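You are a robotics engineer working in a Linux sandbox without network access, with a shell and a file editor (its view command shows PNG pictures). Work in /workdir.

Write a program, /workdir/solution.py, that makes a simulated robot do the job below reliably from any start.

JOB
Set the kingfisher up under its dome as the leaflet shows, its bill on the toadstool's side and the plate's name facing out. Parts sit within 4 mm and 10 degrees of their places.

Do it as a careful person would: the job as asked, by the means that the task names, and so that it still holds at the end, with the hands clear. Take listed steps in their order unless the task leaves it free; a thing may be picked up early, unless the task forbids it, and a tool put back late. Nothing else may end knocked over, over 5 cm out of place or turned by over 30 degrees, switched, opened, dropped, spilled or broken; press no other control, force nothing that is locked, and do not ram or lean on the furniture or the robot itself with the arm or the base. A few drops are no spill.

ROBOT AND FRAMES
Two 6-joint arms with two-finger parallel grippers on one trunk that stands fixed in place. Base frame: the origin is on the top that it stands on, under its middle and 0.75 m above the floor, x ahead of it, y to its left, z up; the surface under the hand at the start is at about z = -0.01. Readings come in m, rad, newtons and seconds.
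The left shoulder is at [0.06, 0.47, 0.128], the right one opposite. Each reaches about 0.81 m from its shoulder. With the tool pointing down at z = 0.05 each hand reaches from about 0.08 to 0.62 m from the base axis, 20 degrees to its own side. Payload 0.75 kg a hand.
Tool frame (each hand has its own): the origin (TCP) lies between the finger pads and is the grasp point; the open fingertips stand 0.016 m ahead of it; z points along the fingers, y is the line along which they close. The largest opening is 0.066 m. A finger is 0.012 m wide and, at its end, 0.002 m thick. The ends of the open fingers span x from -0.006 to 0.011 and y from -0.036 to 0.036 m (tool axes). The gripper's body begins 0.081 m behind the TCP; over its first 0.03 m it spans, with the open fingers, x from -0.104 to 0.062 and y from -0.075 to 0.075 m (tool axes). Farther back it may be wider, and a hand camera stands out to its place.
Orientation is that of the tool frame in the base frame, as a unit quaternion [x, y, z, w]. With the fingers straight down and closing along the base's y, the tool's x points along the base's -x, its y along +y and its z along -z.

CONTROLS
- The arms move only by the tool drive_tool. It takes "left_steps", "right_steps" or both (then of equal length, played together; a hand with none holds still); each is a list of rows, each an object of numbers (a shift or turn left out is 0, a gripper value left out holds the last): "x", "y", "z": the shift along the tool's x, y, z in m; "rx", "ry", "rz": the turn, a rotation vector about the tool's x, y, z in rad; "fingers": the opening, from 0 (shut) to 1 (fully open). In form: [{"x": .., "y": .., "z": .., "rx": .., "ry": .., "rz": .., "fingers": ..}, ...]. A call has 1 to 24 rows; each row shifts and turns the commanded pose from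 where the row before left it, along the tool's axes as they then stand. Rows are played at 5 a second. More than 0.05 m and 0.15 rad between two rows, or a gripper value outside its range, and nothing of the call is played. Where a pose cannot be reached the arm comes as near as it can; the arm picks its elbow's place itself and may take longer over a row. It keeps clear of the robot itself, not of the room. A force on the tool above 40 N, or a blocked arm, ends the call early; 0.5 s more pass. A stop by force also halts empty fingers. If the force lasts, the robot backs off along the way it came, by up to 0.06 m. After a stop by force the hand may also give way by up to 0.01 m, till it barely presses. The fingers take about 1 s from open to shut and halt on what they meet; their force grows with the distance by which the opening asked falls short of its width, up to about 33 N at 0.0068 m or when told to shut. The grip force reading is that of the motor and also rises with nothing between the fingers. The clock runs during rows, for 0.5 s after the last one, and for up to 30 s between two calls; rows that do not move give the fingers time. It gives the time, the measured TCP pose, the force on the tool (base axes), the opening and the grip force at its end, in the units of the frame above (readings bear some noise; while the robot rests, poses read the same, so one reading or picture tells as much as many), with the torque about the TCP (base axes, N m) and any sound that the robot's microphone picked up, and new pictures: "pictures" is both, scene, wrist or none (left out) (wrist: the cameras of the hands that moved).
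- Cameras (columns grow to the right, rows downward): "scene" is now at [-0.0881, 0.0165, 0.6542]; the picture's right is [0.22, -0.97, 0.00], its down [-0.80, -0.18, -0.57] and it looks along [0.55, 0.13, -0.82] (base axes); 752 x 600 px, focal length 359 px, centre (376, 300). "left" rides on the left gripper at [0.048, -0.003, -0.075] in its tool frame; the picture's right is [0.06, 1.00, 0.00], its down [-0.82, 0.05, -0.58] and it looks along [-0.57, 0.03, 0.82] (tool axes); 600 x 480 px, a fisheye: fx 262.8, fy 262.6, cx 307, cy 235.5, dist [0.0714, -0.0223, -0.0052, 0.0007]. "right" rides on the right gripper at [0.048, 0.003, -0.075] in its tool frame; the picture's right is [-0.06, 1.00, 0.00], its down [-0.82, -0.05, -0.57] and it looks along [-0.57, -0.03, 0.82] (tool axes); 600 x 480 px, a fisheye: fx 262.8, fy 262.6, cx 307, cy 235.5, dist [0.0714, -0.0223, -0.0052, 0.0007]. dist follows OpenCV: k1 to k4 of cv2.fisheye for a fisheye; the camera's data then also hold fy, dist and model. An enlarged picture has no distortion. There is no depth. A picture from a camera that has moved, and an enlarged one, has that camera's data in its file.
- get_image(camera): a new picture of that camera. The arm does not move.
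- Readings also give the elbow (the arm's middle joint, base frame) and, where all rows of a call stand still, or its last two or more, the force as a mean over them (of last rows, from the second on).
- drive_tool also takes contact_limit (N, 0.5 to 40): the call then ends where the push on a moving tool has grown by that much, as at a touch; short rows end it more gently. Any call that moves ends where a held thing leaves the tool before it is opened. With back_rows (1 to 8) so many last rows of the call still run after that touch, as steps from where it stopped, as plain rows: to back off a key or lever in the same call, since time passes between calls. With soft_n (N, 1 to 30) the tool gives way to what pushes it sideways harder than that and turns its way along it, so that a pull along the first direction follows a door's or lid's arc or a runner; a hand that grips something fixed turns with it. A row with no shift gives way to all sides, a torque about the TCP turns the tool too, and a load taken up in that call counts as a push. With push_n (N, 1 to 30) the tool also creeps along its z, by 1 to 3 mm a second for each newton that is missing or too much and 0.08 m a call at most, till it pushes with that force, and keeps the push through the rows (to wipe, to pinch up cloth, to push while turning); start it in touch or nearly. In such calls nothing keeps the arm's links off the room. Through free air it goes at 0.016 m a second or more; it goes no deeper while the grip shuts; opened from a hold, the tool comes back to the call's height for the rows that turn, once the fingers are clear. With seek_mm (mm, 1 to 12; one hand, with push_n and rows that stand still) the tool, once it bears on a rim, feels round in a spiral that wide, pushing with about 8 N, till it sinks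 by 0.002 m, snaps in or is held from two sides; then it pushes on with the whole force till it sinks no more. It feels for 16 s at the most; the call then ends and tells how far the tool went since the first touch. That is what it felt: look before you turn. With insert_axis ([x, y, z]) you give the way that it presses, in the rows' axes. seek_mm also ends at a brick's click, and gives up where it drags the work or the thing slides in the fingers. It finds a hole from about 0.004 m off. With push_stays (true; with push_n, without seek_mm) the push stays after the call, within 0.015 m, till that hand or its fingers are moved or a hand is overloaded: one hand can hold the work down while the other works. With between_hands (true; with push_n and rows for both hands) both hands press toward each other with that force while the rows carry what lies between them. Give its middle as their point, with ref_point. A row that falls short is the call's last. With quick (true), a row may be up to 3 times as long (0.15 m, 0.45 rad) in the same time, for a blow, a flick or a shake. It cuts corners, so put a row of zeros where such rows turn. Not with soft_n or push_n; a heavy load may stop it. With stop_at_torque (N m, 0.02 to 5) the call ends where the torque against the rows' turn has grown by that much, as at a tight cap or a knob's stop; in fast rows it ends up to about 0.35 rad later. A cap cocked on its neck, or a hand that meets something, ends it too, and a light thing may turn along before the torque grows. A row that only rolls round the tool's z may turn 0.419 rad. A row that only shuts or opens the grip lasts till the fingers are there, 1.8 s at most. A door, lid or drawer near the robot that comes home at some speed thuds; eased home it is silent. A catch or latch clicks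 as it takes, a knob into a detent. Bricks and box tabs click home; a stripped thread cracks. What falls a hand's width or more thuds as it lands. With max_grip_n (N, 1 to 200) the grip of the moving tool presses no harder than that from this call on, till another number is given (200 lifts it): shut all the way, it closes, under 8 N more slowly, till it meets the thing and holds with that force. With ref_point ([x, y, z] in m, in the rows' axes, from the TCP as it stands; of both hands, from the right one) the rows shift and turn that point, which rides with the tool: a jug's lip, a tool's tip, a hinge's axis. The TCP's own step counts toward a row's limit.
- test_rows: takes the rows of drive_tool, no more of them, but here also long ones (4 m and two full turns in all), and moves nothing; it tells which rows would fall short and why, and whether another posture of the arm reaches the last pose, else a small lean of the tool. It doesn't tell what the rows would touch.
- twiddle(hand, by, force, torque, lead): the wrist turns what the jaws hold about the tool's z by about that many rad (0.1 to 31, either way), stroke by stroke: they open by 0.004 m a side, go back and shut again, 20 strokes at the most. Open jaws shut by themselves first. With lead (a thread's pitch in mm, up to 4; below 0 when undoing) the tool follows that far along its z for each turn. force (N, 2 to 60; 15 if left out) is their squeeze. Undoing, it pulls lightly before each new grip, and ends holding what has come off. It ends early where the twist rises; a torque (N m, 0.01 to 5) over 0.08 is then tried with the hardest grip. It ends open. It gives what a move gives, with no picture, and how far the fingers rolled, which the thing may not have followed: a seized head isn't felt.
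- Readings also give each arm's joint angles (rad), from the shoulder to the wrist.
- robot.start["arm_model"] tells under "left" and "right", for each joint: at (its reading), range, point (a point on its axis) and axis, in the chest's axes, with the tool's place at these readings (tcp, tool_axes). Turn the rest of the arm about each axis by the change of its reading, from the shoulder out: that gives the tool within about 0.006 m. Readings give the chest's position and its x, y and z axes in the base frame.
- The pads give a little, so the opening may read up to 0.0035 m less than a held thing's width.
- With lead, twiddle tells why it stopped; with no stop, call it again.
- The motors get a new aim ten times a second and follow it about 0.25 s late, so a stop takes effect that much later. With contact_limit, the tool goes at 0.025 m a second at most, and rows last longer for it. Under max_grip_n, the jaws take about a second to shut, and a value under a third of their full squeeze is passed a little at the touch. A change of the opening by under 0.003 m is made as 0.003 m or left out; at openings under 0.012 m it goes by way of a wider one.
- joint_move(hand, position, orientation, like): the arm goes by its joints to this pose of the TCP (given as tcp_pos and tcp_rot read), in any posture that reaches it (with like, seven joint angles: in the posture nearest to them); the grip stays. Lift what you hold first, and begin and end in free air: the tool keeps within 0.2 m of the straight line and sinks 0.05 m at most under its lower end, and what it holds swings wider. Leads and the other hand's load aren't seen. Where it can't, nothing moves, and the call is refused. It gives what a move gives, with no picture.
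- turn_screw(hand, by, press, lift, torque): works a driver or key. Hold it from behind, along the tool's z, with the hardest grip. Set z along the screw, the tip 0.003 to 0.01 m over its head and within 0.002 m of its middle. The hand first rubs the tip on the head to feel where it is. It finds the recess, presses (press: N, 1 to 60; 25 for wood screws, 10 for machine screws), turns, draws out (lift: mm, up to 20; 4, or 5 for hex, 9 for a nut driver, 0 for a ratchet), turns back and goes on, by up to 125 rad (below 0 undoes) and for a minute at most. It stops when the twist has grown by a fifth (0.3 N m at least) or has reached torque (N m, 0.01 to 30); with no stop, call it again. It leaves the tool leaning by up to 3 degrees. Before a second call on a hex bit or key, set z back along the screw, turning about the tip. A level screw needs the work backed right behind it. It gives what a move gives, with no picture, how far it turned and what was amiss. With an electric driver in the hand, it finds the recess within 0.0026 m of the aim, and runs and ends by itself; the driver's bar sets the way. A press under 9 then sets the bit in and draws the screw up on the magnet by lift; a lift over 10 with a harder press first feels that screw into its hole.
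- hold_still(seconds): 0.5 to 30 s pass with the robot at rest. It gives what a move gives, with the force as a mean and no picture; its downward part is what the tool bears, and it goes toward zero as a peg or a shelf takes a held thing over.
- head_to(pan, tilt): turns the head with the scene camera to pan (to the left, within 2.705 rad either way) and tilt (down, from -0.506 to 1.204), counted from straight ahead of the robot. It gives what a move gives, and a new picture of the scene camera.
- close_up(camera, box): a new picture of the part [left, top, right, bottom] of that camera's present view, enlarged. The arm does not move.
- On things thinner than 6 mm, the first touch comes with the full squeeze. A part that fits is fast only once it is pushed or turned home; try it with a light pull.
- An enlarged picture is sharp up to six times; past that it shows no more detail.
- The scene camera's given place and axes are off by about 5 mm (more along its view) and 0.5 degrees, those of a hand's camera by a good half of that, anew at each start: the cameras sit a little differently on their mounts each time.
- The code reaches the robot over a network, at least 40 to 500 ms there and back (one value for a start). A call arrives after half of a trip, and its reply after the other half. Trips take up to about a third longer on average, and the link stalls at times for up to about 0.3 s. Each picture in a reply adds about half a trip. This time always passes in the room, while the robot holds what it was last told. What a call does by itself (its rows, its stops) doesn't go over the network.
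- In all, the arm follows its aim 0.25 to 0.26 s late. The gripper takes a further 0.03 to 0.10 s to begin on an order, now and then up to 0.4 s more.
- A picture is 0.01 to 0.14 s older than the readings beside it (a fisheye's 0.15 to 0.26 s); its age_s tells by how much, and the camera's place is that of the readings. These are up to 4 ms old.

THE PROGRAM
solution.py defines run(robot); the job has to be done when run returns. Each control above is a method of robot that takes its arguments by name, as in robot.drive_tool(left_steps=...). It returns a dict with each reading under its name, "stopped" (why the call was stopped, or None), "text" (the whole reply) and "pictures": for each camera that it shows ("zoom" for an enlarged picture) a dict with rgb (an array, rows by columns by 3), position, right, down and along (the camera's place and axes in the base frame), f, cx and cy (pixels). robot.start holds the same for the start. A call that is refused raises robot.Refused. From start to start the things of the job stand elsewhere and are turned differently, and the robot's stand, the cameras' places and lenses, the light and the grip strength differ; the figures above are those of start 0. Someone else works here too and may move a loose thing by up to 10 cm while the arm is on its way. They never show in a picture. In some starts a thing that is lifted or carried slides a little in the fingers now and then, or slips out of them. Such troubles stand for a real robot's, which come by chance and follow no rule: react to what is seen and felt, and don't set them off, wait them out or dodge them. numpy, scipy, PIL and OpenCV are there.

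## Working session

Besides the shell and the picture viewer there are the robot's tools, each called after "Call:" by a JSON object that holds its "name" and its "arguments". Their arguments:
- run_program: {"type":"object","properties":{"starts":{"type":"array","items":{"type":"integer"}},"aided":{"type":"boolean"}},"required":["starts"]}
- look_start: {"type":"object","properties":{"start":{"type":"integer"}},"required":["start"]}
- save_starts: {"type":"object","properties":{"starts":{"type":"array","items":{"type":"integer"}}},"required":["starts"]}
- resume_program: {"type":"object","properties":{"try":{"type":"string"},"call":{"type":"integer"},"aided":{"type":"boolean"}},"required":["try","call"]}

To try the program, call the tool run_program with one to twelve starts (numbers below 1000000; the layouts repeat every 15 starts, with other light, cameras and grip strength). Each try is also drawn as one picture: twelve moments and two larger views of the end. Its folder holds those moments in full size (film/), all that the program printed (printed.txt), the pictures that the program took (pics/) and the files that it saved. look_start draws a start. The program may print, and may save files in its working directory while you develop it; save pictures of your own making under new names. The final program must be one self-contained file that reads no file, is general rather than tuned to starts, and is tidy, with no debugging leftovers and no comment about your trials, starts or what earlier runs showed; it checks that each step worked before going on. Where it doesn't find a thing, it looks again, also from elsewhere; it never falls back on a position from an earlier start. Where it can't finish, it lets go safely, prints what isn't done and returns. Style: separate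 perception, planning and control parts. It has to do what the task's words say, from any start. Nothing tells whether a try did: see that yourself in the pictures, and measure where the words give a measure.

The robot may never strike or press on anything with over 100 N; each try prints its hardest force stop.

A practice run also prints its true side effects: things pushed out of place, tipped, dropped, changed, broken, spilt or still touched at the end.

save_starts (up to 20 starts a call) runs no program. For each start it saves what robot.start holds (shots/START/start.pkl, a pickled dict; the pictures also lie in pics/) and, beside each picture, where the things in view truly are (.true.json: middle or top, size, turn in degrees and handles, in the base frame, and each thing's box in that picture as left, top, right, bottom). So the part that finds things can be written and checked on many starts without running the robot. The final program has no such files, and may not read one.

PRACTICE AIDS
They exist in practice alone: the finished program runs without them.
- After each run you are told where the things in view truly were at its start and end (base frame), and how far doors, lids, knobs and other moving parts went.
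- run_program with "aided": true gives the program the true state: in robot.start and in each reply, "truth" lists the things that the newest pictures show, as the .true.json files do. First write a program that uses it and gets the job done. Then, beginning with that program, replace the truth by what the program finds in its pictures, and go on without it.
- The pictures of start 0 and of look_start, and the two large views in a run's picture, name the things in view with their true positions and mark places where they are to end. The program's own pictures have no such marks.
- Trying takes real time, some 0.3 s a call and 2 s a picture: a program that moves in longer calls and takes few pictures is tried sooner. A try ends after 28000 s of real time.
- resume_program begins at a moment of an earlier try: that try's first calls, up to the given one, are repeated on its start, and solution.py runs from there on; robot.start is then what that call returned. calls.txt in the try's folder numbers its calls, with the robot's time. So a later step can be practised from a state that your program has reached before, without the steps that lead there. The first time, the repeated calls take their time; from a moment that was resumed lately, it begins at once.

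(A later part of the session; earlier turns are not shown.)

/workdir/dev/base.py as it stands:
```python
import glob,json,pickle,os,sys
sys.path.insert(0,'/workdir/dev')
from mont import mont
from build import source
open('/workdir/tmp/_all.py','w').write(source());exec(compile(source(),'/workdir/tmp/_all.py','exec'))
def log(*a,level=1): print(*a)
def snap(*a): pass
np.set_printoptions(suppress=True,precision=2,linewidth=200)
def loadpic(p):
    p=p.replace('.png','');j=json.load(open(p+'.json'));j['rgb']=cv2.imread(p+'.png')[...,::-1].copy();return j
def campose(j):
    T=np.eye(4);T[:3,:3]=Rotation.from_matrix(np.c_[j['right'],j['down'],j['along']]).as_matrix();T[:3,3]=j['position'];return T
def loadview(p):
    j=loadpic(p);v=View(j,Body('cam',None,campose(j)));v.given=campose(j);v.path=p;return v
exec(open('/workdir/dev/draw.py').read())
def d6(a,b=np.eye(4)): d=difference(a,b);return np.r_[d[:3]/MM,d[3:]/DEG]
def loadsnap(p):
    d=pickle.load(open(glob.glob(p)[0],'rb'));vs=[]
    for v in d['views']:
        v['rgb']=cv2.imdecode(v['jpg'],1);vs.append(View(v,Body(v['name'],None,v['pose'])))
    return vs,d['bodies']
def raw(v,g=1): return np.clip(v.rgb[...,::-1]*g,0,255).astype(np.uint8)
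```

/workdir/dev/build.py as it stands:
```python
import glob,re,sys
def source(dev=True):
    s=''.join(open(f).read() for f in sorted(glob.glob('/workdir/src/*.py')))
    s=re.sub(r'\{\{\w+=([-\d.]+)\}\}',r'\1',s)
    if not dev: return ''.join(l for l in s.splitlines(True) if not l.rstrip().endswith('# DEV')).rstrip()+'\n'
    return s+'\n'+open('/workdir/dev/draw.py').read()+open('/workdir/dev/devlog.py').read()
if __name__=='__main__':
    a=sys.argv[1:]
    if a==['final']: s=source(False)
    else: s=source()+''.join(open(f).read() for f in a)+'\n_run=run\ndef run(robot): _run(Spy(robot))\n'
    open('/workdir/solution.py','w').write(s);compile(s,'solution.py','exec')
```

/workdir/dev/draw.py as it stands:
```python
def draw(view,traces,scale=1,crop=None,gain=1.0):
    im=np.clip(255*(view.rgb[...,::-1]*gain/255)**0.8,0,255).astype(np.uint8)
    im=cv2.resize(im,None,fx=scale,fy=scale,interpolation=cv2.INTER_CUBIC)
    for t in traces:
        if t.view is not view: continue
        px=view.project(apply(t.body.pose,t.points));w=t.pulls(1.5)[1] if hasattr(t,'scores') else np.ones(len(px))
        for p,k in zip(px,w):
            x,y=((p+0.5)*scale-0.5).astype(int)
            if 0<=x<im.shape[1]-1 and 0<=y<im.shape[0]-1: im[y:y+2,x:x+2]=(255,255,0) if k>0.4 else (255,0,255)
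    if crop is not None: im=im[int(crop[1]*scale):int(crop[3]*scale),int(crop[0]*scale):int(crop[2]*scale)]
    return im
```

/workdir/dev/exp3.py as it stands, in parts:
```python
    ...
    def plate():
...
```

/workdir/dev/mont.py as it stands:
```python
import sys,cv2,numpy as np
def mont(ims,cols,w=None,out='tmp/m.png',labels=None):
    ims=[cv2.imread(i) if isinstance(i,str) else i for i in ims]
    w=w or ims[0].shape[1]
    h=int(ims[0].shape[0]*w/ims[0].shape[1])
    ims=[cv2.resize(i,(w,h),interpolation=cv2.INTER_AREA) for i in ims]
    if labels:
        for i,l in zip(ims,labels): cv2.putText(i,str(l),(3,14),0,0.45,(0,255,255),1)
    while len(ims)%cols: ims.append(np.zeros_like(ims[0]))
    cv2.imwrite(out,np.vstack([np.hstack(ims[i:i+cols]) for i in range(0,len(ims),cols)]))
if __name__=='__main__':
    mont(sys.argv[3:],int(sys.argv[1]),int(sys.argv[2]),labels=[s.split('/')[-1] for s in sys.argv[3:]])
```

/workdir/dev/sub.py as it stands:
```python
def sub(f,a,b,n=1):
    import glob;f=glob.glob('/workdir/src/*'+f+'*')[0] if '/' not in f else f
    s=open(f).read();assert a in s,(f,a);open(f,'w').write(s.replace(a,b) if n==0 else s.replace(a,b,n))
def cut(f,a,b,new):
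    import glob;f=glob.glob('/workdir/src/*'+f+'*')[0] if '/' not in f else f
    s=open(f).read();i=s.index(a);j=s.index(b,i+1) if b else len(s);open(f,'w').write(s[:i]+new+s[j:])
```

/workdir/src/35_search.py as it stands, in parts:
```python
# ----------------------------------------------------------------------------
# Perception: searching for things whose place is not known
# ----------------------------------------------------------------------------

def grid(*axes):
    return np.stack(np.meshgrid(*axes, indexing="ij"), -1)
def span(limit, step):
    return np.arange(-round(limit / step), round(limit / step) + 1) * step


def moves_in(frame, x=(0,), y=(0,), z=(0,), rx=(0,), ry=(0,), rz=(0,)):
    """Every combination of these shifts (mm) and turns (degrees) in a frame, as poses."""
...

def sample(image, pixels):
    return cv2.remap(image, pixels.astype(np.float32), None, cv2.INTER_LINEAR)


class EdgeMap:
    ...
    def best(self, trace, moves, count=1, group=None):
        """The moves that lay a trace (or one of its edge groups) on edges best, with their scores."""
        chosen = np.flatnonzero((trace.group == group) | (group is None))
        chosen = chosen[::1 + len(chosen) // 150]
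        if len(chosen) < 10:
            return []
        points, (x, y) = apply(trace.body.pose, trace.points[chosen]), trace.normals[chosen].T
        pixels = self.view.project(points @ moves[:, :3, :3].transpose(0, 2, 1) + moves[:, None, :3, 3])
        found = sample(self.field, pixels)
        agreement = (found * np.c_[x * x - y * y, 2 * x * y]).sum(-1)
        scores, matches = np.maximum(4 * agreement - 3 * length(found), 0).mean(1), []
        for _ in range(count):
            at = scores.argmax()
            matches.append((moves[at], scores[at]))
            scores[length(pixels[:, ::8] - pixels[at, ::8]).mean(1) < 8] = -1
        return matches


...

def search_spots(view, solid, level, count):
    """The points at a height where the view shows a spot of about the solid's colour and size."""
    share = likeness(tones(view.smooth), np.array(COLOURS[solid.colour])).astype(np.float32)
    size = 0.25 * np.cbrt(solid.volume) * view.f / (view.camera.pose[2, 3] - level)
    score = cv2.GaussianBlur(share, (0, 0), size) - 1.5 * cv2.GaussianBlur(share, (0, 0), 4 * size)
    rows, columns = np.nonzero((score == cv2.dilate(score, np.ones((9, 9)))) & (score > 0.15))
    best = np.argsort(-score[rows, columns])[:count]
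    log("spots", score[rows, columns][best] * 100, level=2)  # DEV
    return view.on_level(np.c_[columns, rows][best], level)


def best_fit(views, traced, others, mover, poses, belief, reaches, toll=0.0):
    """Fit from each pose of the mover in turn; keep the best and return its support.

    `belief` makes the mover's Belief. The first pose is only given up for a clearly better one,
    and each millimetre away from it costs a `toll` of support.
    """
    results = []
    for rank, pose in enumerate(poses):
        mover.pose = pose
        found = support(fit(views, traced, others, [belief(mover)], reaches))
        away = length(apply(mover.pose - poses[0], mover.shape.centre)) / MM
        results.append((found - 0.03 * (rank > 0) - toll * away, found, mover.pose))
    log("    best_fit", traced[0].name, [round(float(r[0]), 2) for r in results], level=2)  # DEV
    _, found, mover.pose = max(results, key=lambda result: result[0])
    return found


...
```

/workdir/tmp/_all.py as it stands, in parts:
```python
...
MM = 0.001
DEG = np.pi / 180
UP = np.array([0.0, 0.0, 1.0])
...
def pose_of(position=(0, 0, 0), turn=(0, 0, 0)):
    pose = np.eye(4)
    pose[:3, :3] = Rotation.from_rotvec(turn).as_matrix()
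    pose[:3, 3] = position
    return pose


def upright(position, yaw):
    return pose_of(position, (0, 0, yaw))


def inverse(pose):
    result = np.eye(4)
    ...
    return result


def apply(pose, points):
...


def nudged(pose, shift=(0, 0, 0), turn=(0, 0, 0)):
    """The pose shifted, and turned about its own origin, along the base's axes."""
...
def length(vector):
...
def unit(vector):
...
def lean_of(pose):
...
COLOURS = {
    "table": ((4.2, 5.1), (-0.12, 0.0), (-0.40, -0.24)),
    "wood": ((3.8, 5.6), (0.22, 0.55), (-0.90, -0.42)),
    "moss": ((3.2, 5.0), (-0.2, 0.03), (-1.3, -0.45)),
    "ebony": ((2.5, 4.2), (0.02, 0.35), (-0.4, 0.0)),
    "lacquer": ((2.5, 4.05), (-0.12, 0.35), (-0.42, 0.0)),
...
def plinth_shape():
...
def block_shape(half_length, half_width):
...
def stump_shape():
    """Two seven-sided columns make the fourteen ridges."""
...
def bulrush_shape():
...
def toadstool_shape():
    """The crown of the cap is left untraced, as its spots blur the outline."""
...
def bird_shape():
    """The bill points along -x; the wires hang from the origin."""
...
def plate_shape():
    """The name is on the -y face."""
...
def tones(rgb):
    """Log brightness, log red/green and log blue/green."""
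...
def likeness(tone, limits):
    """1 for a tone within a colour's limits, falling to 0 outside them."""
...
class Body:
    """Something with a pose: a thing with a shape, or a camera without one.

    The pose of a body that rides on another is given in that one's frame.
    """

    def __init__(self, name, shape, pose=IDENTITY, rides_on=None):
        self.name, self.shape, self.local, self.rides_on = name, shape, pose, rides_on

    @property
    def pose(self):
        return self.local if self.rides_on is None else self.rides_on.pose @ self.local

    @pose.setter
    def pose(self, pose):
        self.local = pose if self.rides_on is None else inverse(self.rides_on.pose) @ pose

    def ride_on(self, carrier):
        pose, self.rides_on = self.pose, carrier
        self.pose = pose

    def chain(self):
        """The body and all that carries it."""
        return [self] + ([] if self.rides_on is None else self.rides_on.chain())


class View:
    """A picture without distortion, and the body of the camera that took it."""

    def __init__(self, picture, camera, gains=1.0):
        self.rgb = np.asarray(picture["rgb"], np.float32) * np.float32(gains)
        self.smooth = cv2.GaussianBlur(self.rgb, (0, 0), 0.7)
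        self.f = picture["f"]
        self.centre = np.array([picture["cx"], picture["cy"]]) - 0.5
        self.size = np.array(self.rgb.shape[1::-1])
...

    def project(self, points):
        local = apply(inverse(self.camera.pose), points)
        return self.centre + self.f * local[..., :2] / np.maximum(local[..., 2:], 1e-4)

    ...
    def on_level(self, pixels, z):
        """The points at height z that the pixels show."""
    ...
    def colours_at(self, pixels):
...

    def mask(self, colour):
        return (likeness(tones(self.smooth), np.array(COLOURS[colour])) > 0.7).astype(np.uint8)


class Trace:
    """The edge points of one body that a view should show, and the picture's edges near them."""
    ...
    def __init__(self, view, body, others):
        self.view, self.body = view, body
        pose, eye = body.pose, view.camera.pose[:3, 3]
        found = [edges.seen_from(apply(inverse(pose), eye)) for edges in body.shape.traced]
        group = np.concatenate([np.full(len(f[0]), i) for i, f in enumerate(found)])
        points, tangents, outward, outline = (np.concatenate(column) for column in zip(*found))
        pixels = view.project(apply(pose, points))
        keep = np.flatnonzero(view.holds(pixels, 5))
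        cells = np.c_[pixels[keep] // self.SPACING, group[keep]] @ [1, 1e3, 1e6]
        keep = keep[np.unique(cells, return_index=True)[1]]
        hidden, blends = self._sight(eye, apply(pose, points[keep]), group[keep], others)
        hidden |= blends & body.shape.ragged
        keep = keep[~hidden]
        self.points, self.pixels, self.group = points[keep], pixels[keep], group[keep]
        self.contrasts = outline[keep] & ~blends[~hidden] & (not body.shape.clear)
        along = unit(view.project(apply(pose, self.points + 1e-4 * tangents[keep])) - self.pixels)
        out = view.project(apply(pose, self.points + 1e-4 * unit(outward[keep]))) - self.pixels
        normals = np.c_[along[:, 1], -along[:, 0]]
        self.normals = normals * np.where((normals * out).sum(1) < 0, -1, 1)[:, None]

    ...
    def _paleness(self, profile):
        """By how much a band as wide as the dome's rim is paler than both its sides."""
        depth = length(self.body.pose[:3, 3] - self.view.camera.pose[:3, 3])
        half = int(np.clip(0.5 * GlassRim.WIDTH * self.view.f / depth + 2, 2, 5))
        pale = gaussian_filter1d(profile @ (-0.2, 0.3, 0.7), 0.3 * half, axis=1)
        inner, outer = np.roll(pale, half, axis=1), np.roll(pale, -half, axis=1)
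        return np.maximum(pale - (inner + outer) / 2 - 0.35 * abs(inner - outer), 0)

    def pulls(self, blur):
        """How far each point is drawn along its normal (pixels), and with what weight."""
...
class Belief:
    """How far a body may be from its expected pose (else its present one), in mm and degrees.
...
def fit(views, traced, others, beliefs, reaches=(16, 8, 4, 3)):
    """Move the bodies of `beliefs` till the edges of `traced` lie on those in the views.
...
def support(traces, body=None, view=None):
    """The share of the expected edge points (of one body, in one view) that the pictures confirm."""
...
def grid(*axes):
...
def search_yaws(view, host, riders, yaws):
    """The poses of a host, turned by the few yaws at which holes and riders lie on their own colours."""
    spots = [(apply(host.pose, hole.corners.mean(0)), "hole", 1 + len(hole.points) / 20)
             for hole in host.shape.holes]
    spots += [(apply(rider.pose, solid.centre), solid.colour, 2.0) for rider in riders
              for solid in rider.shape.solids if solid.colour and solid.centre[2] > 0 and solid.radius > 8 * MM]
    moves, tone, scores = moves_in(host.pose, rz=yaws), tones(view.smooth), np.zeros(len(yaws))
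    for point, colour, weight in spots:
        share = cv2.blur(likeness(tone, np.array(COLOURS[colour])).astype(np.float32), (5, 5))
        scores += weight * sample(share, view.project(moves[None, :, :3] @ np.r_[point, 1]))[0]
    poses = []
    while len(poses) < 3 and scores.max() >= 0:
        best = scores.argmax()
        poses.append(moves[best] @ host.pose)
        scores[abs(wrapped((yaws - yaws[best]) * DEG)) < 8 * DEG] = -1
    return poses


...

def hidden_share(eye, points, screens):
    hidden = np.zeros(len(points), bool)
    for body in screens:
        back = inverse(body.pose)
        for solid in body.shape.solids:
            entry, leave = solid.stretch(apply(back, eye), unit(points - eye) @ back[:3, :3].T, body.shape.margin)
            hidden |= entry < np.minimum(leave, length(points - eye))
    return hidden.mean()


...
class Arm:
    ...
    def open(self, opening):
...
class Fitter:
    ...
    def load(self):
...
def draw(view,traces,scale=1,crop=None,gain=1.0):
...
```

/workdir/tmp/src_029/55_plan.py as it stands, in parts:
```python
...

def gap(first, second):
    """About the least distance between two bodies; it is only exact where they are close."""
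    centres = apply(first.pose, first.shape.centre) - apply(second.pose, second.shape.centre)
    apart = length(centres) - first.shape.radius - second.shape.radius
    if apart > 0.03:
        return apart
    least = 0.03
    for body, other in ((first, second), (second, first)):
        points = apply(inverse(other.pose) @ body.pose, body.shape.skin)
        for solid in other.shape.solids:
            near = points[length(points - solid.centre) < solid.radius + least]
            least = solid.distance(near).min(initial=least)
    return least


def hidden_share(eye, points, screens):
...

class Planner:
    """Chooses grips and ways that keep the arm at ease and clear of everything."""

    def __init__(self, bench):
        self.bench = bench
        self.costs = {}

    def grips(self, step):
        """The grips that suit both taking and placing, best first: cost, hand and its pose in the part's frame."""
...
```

View /workdir/tmp/m.png

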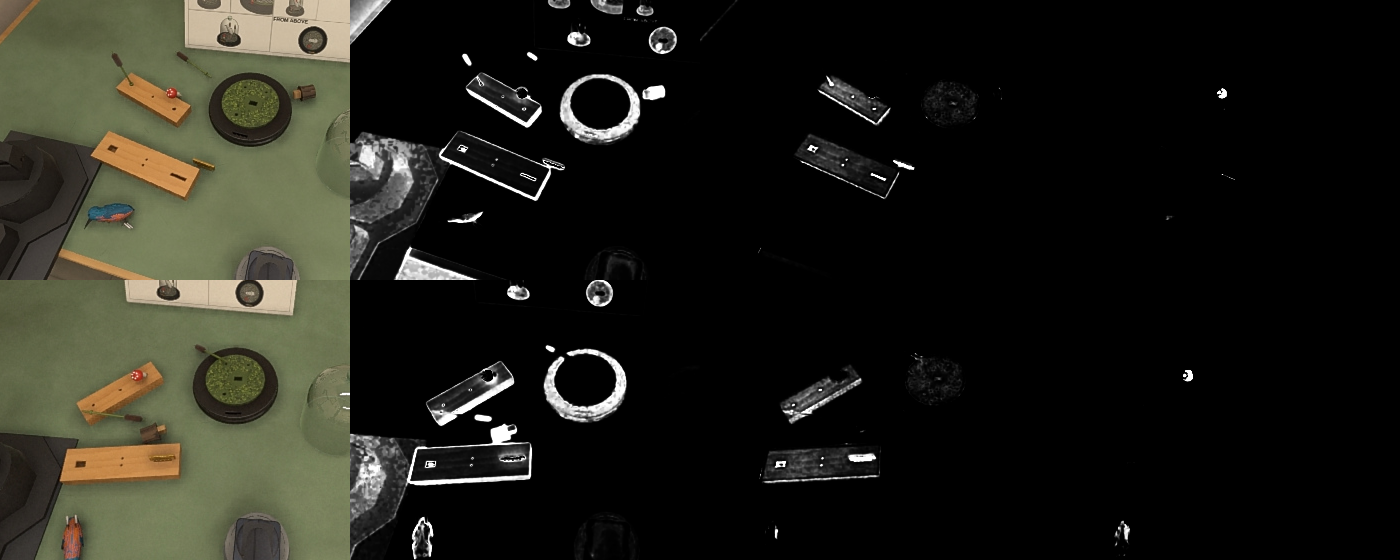

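```bash
cd /workdir && python3 - <<'EOF'
import sys;sys.path.insert(0,'dev')
from sub import *
s=open('src/55_plan.py').read();i=s.index('def gap(');j=s.index('class Planner');helpers=s[i:j];open('src/55_plan.py','w').write(s[:i]+s[j:])
sub('30_','class View:',helpers+'class View:')
s=open('src/35_search.py').read();i=s.index('def search_spots(');j=s.index('def best_fit');spots=s[i:j];open('src/35_search.py','w').write(s[:i]+s[j:])
open('src/37_fallen.py','w').write('''# ----------------------------------------------------------------------------
# Perception: a part that has fallen
# ----------------------------------------------------------------------------

'''+spots+'''def search_attitudes(view, shape, spot):
    """Poses of a shape with its bulk near a spot, one for each side that it may show; the likeliest first."""
    eye, tone = view.camera.pose[:3, 3], tones(view.smooth)
    scale, ray = view.f / length(spot - eye), unit(spot - eye)
    shares = {edges.colour: None for edges in shape.traced}
    for colour in shares:
        shares[colour] = cv2.GaussianBlur(np.float32(likeness(tone, np.array(COLOURS[colour]))), (0, 0), MM * scale)
    frame = nudged(view.camera.pose, spot - eye, np.cross(view.camera.pose[:3, 2], ray))
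    shifts = span(0.4, 0.1) * shape.bulk.radius / MM
    moves = moves_in(frame, shifts, shifts, rz=np.arange(0, 360, 3.5 * MM / shape.radius / DEG))
    found = []
    for pitch in np.arange(15, 180, 15 if shape.lathed else 25) * DEG:
        for yaw in np.arange(0, 2 * np.pi, 7 if shape.lathed else 25 * DEG / np.sin(pitch)):
            pose = frame @ pose_of(turn=(pitch, 0, 0)) @ upright((0, 0, 0), yaw) @ pose_of(-shape.bulk.centre)
            trace, score = Trace(view, Body("guess", shape, pose), []), 0
            for group, edges in enumerate(shape.traced):
                chosen = np.flatnonzero(trace.contrasts & (trace.group == group))[1::3]
                if len(chosen):
                    across = 1.5 * MM * trace.normals[chosen] @ frame[:3, :2].T
                    inner, outer = (sample(shares[edges.colour], view.project(apply_all(moves, apply(pose, trace.points[chosen]) + side))) for side in (-across, across))
                    score += (inner * (1 - outer) - 0.15).sum(1)
            found.append((score.max(), moves[score.argmax()] @ pose))
    return [pose for _, pose in sorted(found, key=lambda match: -match[0])]


def fit_lying(view, body, level, others):
    """Fit a body that rests on the table or on other things; return how many more edge points agree than not."""
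    eye = view.camera.pose[:3, 3]
    for reaches in ((16, 8, 4), (8, 4), (4, 3)):
        for trace in fit([view], [body], [], [Belief(body, 3, 15, pose_of(body.shape.centre))], reaches):
            weights, ray = trace.pulls(1.5)[1], unit(eye - apply(body.pose, body.shape.centre))
            seen = trace.points[weights >= np.median(weights)]
            body.pose = nudged(body.pose, ray * (level - apply(body.pose, body.shape.corners)[:, 2].min()) / ray[2])
            for _ in range(60):
                if (min(gap(body, other) for other in others) > -1 * MM
                        and hidden_share(eye, apply(body.pose, seen), others) < 0.15):
                    break
                body.pose = nudged(body.pose, ray * MM)
    return sum((trace.pulls(1.5)[1] - 0.35).sum() for trace in fit([view], [body], others, [], (3,)))


''')
sub('35_','''def sample(''','''def apply_all(moves, points):
    return points @ moves[:, :3, :3].transpose(0, 2, 1) + moves[:, None, :3, 3]


def sample(''')
sub('35_','self.view.project(points @ moves[:, :3, :3].transpose(0, 2, 1) + moves[:, None, :3, 3])','self.view.project(apply_all(moves, points))')
EOF
cat > tmp/att.py <<'EOF'
import sys,time;sys.path.insert(0,'dev')
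import base
from base import *
base.log=lambda *a,**k:None
SH=dict(stump=stump_shape(),rush=bulrush_shape(),toad=toadstool_shape(),wired=bird_shape(),plate=plate_shape())
OT={'plinth':plinth_shape(),'groundwork block':block_shape(85,25),'bird block':block_shape(105,30)}
ims=[]
for d in sorted(glob.glob('runs/030*')):
    T=pickle.load(open(d+'/truth.pkl','rb'));(w,),bodies=loadsnap(d+'/snap/*final.pkl');lev=dict(bodies)['plinth'][2,3]-.03
    others=[Body(n,OT[n],p) for n,p in bodies if n in OT];off=apply(others[2].pose,(0,0,-.012))-[t for t in T if t['name']=='bird block'][0]['centre']
    T=[t for t in T if any(k in t['name'] for k in SH)]
    for t,f in zip(T,sorted(glob.glob(d+'/snap/*lie*.pkl'))):
        k=[k for k in SH if k in t['name']][0]
        if (abs(t.get('tilt',0))<8 and not (k=='plate' and d[-1]=='0')) or (sys.argv[1:] and k not in sys.argv): continue
        t0=time.time();v=loadsnap(f)[0][0];S=SH[k];s=search_spots(w,S.bulk,lev+.015,30);c=w.on_level(w.project(np.array(t['centre'])+off),lev+.015);s=s[length(s-c)<(.045 if k=='rush' else .025)][:2];res=[]
        for spot in s:
            for r,p in enumerate(search_attitudes(v,S,spot)[:8]):
                b=Body(k,S,p);e=fit_lying(v,b,lev,others);res.append((e-0.3*(apply(b.pose,S.bulk.centre)[2]-lev)/MM,r,b))
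        if not res: print(d[-1],k,'no spot');continue
        res.sort(key=lambda x:-x[0]);e,r,b=res[0];tr=fit([v],[b],others,[],(3,));C=apply(b.pose,S.corners)
        print(d[-1],k,[int(x[0]) for x in res[:5]],'rank',r,'sup %.2f'%support(tr),((apply(b.pose,S.centre)-off-t['centre'])/MM).round(),'tilt',round(lean_of(b.pose)/DEG),t.get('tilt'),'%.0fs'%(time.time()-t0))
        ims.append(cv2.resize(draw(v,tr),(250,220),interpolation=cv2.INTER_AREA))
mont(ims,7)
EOF
OMP_NUM_THREADS=1 python3 tmp/att.py
```

```text
0 stump [122, 119, 118, 93, 87] rank 3 sup 0.78 [-2.  2.  3.] tilt 90 90 4s
0 rush [71, 56, 36, 25, 2] rank 0 sup 0.59 [1. 4. 1.] tilt 86 90 2s
0 toad [64, 63, 40, 25, 7] rank 3 sup 0.76 [-0.  2. -0.] tilt 32 32 1s
0 wired [79, 64, 14, 12, 8] rank 6 sup 0.59 [ 0. -3.  5.] tilt 84 83 9s
0 plate [153, 151, 150, 124, 123] rank 6 sup 0.86 [-0.  0.  0.] tilt 1 0 5s
1 rush [-3, -4, -37, -37, -40] rank 3 sup 0.36 [-30.  65.  42.] tilt 129 90 3s
1 toad [30, 20, 19, 4, 4] rank 4 sup 0.56 [ 0.  1. -1.] tilt 80 75 1s
1 plate [141, 74, 70, 67, 67] rank 7 sup 0.82 [-1.  0.  1.] tilt 86 90 4s
3 rush [138, 102, 100, 65, 50] rank 0 sup 0.78 [ 0.  4. -0.] tilt 90 90 1s
3 rush [152, 152, 152, 141, 107] rank 0 sup 0.81 [-3.  2. -2.] tilt 105 107 2s
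3 toad [63, 62, 61, 39, 39] rank 4 sup 0.72 [-1. -0.  1.] tilt 77 75 1s
3 wired [95, 81, 77, 16, -5] rank 4 sup 0.68 [ 0.  0. -0.] tilt 31 30 10s
5 stump [59, 55, 55, 55, 48] rank 1 sup 0.58 [-1. -2.  3.] tilt 90 90 4s
5 rush [129, 87, 84, 84, 83] rank 2 sup 0.76 [-2.  3. -0.] tilt 89 90 3s
5 rush [34, 33, 19, 19, 17] rank 2 sup 0.45 [ 1. -4. -1.] tilt 91 90 2s
5 toad [35, 33, 27, 11, 9] rank 4 sup 0.58 [3. 2. 0.] tilt 81 76 1s
5 wired no spotTraceback (most recent call last):
  File "/workdir/tmp/att.py", line 10, in <module>
    others=[Body(n,OT[n],p) for n,p in bodies if n in OT];off=apply(others[2].pose,(0,0,-.012))-[t for t in T if t['name']=='bird block'][0]['centre']
                                                                                                ~~~~~~~~~~~~~~~~~~~~~~~~~~~~~~~~~~~~~~~~~^^^
IndexError: list index out of range
```

```bash
cd /workdir && sed -i "s/off=apply(others\[2\].pose/off=apply(others[1].pose/; s/t\['name'\]=='bird block'\]/t['name']=='groundwork block']/; s/else .025)\]\[:2\]/else .035)][:3]/" tmp/att.py && OMP_NUM_THREADS=1 python3 tmp/att.py | tail -9
```

```text
5 wired [-59, -67, -68, -73, -84] rank 6 sup 0.22 [-3.  2.  9.] tilt 73 83 10s
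7 stump [131, 125, 122, 120, 115] rank 3 sup 0.74 [-3. -2.  4.] tilt 89 90 4s
7 rush [136, 136, 121, 120, 96] rank 2 sup 0.82 [-0. -5. -1.] tilt 103 104 4s
7 rush [82, 51, 36, 12, 10] rank 0 sup 0.67 [ 2.  1. -3.] tilt 110 112 4s
7 toad [34, 33, 32, 25, 9] rank 5 sup 0.66 [4. 7. 1.] tilt 54 36 1s
7 wired [-23, -29, -42, -42, -58] rank 5 sup 0.26 [ -3. -10.  19.] tilt 33 134 8s
9 rush no spot
9 rush [127, 95, 91, 89, 88] rank 0 sup 0.80 [ 1. -3.  0.] tilt 88 89 3s
9 wired [69, 63, 26, 20, 19] rank 2 sup 0.60 [-0.  0.  1.] tilt 32 32 10s
```

View /workdir/tmp/m.png

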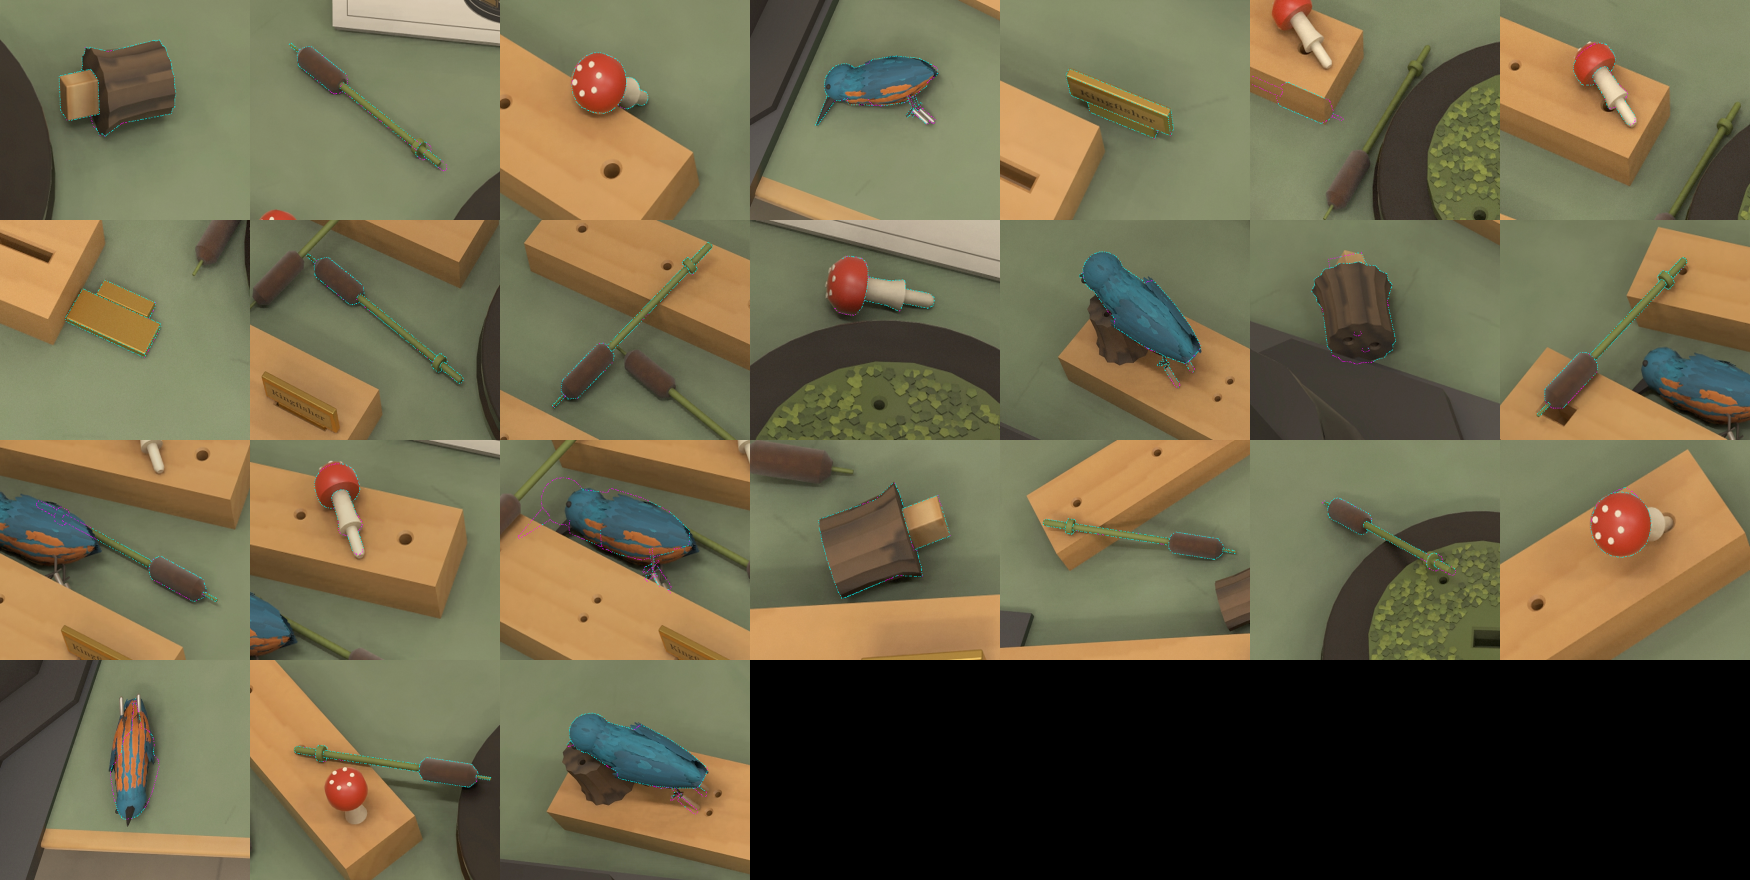

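```bash
cd /workdir && cat > src/37_fallen.py <<'EOF'
# ----------------------------------------------------------------------------
# Perception: a part that has fallen
# ----------------------------------------------------------------------------

def search_spots(view, solid, level):
    """The points at a height where the view shows a spot of about the solid's colour and size, the clearest first."""
    share, size = view.share(solid.colour), 0.25 * np.cbrt(solid.volume) * view.f / (view.eye[2] - level)
    score = cv2.GaussianBlur(share, (0, 0), size) - 1.5 * cv2.GaussianBlur(share, (0, 0), 4 * size)
    rows, columns = np.nonzero((score == cv2.dilate(score, np.ones((9, 9)))) & (score > 0.1))
    return view.on_level(np.c_[columns, rows][np.argsort(-score[rows, columns])], level)


def search_attitudes(view, shape, spot):
    """Poses of a shape with its bulk near a spot, one for each side that it may show, the likeliest first."""
    blur, camera = MM * view.f / length(spot - view.eye), view.camera.pose
    shares = {colour: cv2.GaussianBlur(view.share(colour), (0, 0), blur)
              for colour in {edges.colour for edges in shape.traced}}
    frame = nudged(camera, spot - view.eye, np.cross(camera[:3, 2], unit(spot - view.eye)))
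    shifts = span(0.5, 0.1) * shape.bulk.radius / MM
    moves = moves_in(frame, shifts, shifts, rz=np.arange(0, 360, 3.5 * MM / shape.radius / DEG))

    def best_move(pitch, yaw):
        pose = frame @ pose_of(turn=(pitch, 0, 0)) @ pose_of(turn=UP * yaw) @ pose_of(-shape.bulk.centre)
        trace, scores = Trace(view, Body("guess", shape, pose), []), np.zeros(len(moves))
        for at in np.flatnonzero(trace.contrasts)[::3]:
            sides = apply(pose, trace.points[at]) + np.outer((-1.5 * MM, 1.5 * MM), frame[:3, :2] @ trace.normals[at])
            inner, outer = sample(shares[shape.traced[trace.group[at]].colour], view.project(apply_all(moves, sides))).T
            scores += inner * (1 - outer) - 0.15
        return scores.max(), moves[scores.argmax()] @ pose

    found = [best_move(pitch, yaw) for pitch in np.arange(10, 180, 10 if shape.lathed else 20) * DEG
             for yaw in ([0] if shape.lathed else np.arange(0, 360, 25 / np.sin(pitch)) * DEG)]
    return [pose for _, pose in sorted(found, key=lambda match: -match[0])]


def fit_lying(view, body, level, others):
    """Fit a body that rests on the table or on other things; return a merit for its edges and for lying low."""
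    for reaches in ((16, 8, 4), (8, 4), (4, 3)):
        for trace in fit([view], [body], [], [Belief(body, 3, 15, pose_of(body.shape.centre))], reaches):
            weights, ray = trace.pulls(1.5)[1], unit(view.eye - apply(body.pose, body.shape.centre))
            seen = trace.points[weights >= np.median(weights)]
            body.pose = nudged(body.pose, ray * (level - body.bottom) / ray[2])
            for _ in range(60):
                if (min(gap(body, other) for other in others) > -1 * MM
                        and hidden_share(view.eye, apply(body.pose, seen), others) < 0.15):
                    break
                body.pose = nudged(body.pose, ray * MM)
    agreement = sum((trace.pulls(1.5)[1] - 0.35).sum() for trace in fit([view], [body], others, [], (3,)))
    return agreement - 0.3 * apply(body.pose, body.shape.bulk.centre)[2] / MM


def search_lying(view, shape, spot, level, others):
    """The likeliest pose of a shape that lies at a spot."""
    guesses = [Body("guess", shape, pose) for pose in search_attitudes(view, shape, spot)]
    for count in (12, 4):
        guesses = sorted(guesses[:count], key=lambda guess: -fit_lying(view, guess, level, others))
    return guesses[0].pose


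def is_reversed(view, plate):
    """Whether the face that a view shows is blank though it should bear the name, or the other way round."""
    side = np.sign(apply(inverse(plate.pose), view.eye)[1])
    lettering = grid(span(14, 0.25), [1.5 * side], 9.3 + span(2, 0.25))[:, 0] * MM
    shades = view.colours_at(view.project(apply(plate.pose, lettering))).mean(-1)
    log("lettering", float(abs(shades[4:] - shades[:-4]).mean() / shades.mean() * 100), unit(apply(inverse(plate.pose), view.eye)))  # DEV
    return (abs(shades[4:] - shades[:-4]).mean() > 0.035 * shades.mean()) == (side > 0)


EOF
python3 - <<'EOF'
import sys;sys.path.insert(0,'dev')
from sub import *
sub('30_','''    def ride_on(self, carrier):''','''    @property
    def corners(self):
        return apply(self.pose, self.shape.corners)

    @property
    def bottom(self):
        return self.corners[:, 2].min()

    def ride_on(self, carrier):''')
sub('30_','''    def project(self, points):''','''    @property
    def eye(self):
        return self.camera.pose[:3, 3]

    def project(self, points):''')
sub('30_','''    def mask(self, colour):
        return (likeness(tones(self.smooth), np.array(COLOURS[colour])) > 0.7).astype(np.uint8)''','''    def share(self, colour):
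        return np.float32(likeness(tones(self.smooth), np.array(COLOURS[colour])))

    def mask(self, colour):
        return np.uint8(self.share(colour) > 0.7)''')
sub('30_','pose, eye = body.pose, view.camera.pose[:3, 3]','pose, eye = body.pose, view.eye')
sub('30_','self.view.camera.pose[:3, 3])','self.view.eye)')
sub('30_','''    for body in screens:
        back = inverse(body.pose)
        for solid in body.shape.solids:''','''    for body in screens:
        back = inverse(body.pose)
        for solid in [] if body.shape.clear else body.shape.solids:''')
sub('30_','''def hidden_share(eye, points, screens):
''','''def hidden_share(eye, points, screens):
    """The share of the points that some bodies hide from an eye."""
''')
sub('35_','moves, tone, scores = moves_in(host.pose, rz=yaws), tones(view.smooth), np.zeros(len(yaws))','moves, scores = moves_in(host.pose, rz=yaws), np.zeros(len(yaws))')
sub('35_','cv2.blur(likeness(tone, np.array(COLOURS[colour])).astype(np.float32), (5, 5))','cv2.blur(view.share(colour), (5, 5))')
import re,glob
for f in glob.glob('src/[4-7]*.py'):
    s=open(f).read();s=re.sub(r'apply\((\w+)\.pose, \1\.shape\.corners\)',r'\1.corners',s);s=re.sub(r'(?<![.\w])(body)\.corners\[:, 2\]\.min\(\)',r'\1.bottom',s);open(f,'w').write(s)
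EOF
cat > tmp/att.py <<'EOF'
import sys,time;sys.path.insert(0,'dev')
import base
from base import *
base.log=lambda *a,**k:None
SH=dict(stump=stump_shape(),rush=bulrush_shape(),toad=toadstool_shape(),wired=bird_shape(),plate=plate_shape())
OT={'plinth':plinth_shape(),'groundwork block':block_shape(85,25),'bird block':block_shape(105,30)}
for d in sorted(glob.glob('runs/030_start[%s]'%sys.argv[1])):
    T=pickle.load(open(d+'/truth.pkl','rb'));(w,),bodies=loadsnap(d+'/snap/*final.pkl');lev=dict(bodies)['plinth'][2,3]-.03
    others=[Body(n,OT[n],p) for n,p in bodies if n in OT];off=apply(others[1].pose,(0,0,-.012))-[t for t in T if t['name']=='groundwork block'][0]['centre']
    T=[t for t in T if any(k in t['name'] for k in SH)]
    for t,f in zip(T,sorted(glob.glob(d+'/snap/*lie*.pkl'))):
        k=[k for k in SH if k in t['name']][0]
        if (abs(t.get('tilt',0))<8 and not (k=='plate' and d[-1]=='0')): continue
        t0=time.time();v=loadsnap(f)[0][0];S=SH[k];s=search_spots(w,S.bulk,lev+.015);s=s[length(s-t['centre'])<.3];c=w.on_level(w.project(np.array(t['centre'])+off),lev+.015);ii=np.flatnonzero(length(s-c)<(.045 if k=='rush' else .035))[:3];sup=0
        for i in ii:
            b=Body(k,S,search_lying(v,S,s[i],lev,others));sup=support(fit([v],[b],others,[],(3,)))
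            if sup>.5: break
        print(d[-1],k,'spot',i,'sup %.2f'%sup,((apply(b.pose,S.centre)-off-t['centre'])/MM).round().astype(int),'tilt',round(lean_of(b.pose)/DEG),t.get('tilt'),'%.0fs'%(time.time()-t0))
EOF
cat > tmp/name.py <<'EOF'
import sys;sys.path.insert(0,'dev')
import base
from base import *
o=[];base.log=lambda *a,**k:o.append((round(float(a[2][1]),2),round(a[1],1)))
S=plate_shape()
for d in sorted(glob.glob('runs/029*')):
    vs,b=loadsnap(sorted(glob.glob(d+'/snap/*bird_block.pkl'))[0]);is_reversed(vs[0],Body('p',S,dict(b)['plate']))
    vs,b=loadsnap(sorted(glob.glob(d+'/snap/*plate.pkl'))[1]);is_reversed(vs[0],Body('p',S,dict(b)['plate']))
print(sorted(o[::2]));print(sorted(o[1::2]))
(w,),bodies=loadsnap('runs/030_start1/snap/*final.pkl');lev=dict(bodies)['plinth'][2,3]-.03;v=loadsnap('runs/030_start1/snap/0129*.pkl')[0][0]
s=search_spots(w,S.bulk,lev+.015);s=s[length(s-(.244,.251,0))<.03]
is_reversed(v,Body('p',S,search_lying(v,S,s[0],lev,[Body('',plinth_shape(),dict(bodies)['plinth'])])));print(o[-1])
EOF
export OMP_NUM_THREADS=1; (python3 tmp/att.py 013 > tmp/a1.txt 2>&1 &) ; python3 tmp/att.py 579; python3 tmp/name.py; sleep 5; cat tmp/a1.txt
```

```text
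5 stump spot 0 sup 0.72 [-2 -2  3] tilt 90 90 12s
5 rush spot 5 sup 0.76 [-3  2  0] tilt 89 90 4s
5 rush spot 2 sup 0.16 [-30   2  34] tilt 130 90 7s
5 toad spot 0 sup 0.58 [2 1 1] tilt 81 76 2s
5 wired spot 0 sup 0.37 [-2 -2  7] tilt 96 83 27s
7 stump spot 0 sup 0.74 [-3 -2  4] tilt 89 90 17s
7 rush spot 1 sup 0.82 [ 0 -5 -1] tilt 103 104 4s
7 rush spot 0 sup 0.72 [ 2  1 -2] tilt 111 112 5s
7 toad spot 0 sup 0.63 [-3 13  1] tilt 53 36 3s
7 wired spot 0 sup 0.26 [ -5 -18  21] tilt 26 134 29s
9 rush spot 22 sup 0.37 [ 2 -6 37] tilt 153 104 5s
9 rush spot 11 sup 0.80 [ 1 -3  0] tilt 88 89 5s
9 wired spot 0 sup 0.60 [0 0 1] tilt 32 32 32s
[(-0.54, 18.5), (-0.46, 11.1), (-0.43, 14.3), (-0.42, 9.7), (-0.4, 11.1), (-0.4, 11.7), (-0.36, 8.3), (-0.28, 9.0), (-0.24, 7.1), (-0.19, 2.8), (-0.08, 2.6), (0.11, 1.8)]
[(-0.75, 22.1), (-0.64, 26.2), (-0.62, 25.0), (-0.52, 18.3), (-0.52, 18.6), (-0.51, 23.0), (-0.51, 23.1), (-0.5, 16.8), (-0.5, 17.6), (-0.5, 21.8), (-0.49, 15.8), (-0.48, 22.1)]
(-0.83, 1.6)
0 stump spot 0 sup 0.78 [-2  1  3] tilt 90 90 13s
0 rush spot 1 sup 0.72 [ 3  6 -1] tilt 89 90 4s
0 toad spot 0 sup 0.77 [ 0  2 -1] tilt 32 32 2s
0 wired spot 1 sup 0.59 [ 0 -4  5] tilt 84 83 45s
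0 plate spot 0 sup 0.86 [ 0 -1  0] tilt 1 0 7s
1 rush spot 17 sup 0.19 [43 25 25] tilt 94 90 13s
1 toad spot 0 sup 0.57 [0 1 0] tilt 80 75 2s
1 plate spot 0 sup 0.82 [-2  1  2] tilt 86 90 7s
3 rush spot 4 sup 0.78 [ 2  2 -1] tilt 90 90 5s
3 rush spot 1 sup 0.81 [-2  0 -3] tilt 105 107 4s
3 toad spot 0 sup 0.72 [ 1 -2  0] tilt 77 75 2s
3 wired spot 0 sup 0.61 [ 2 -3  0] tilt 30 30 28s
```

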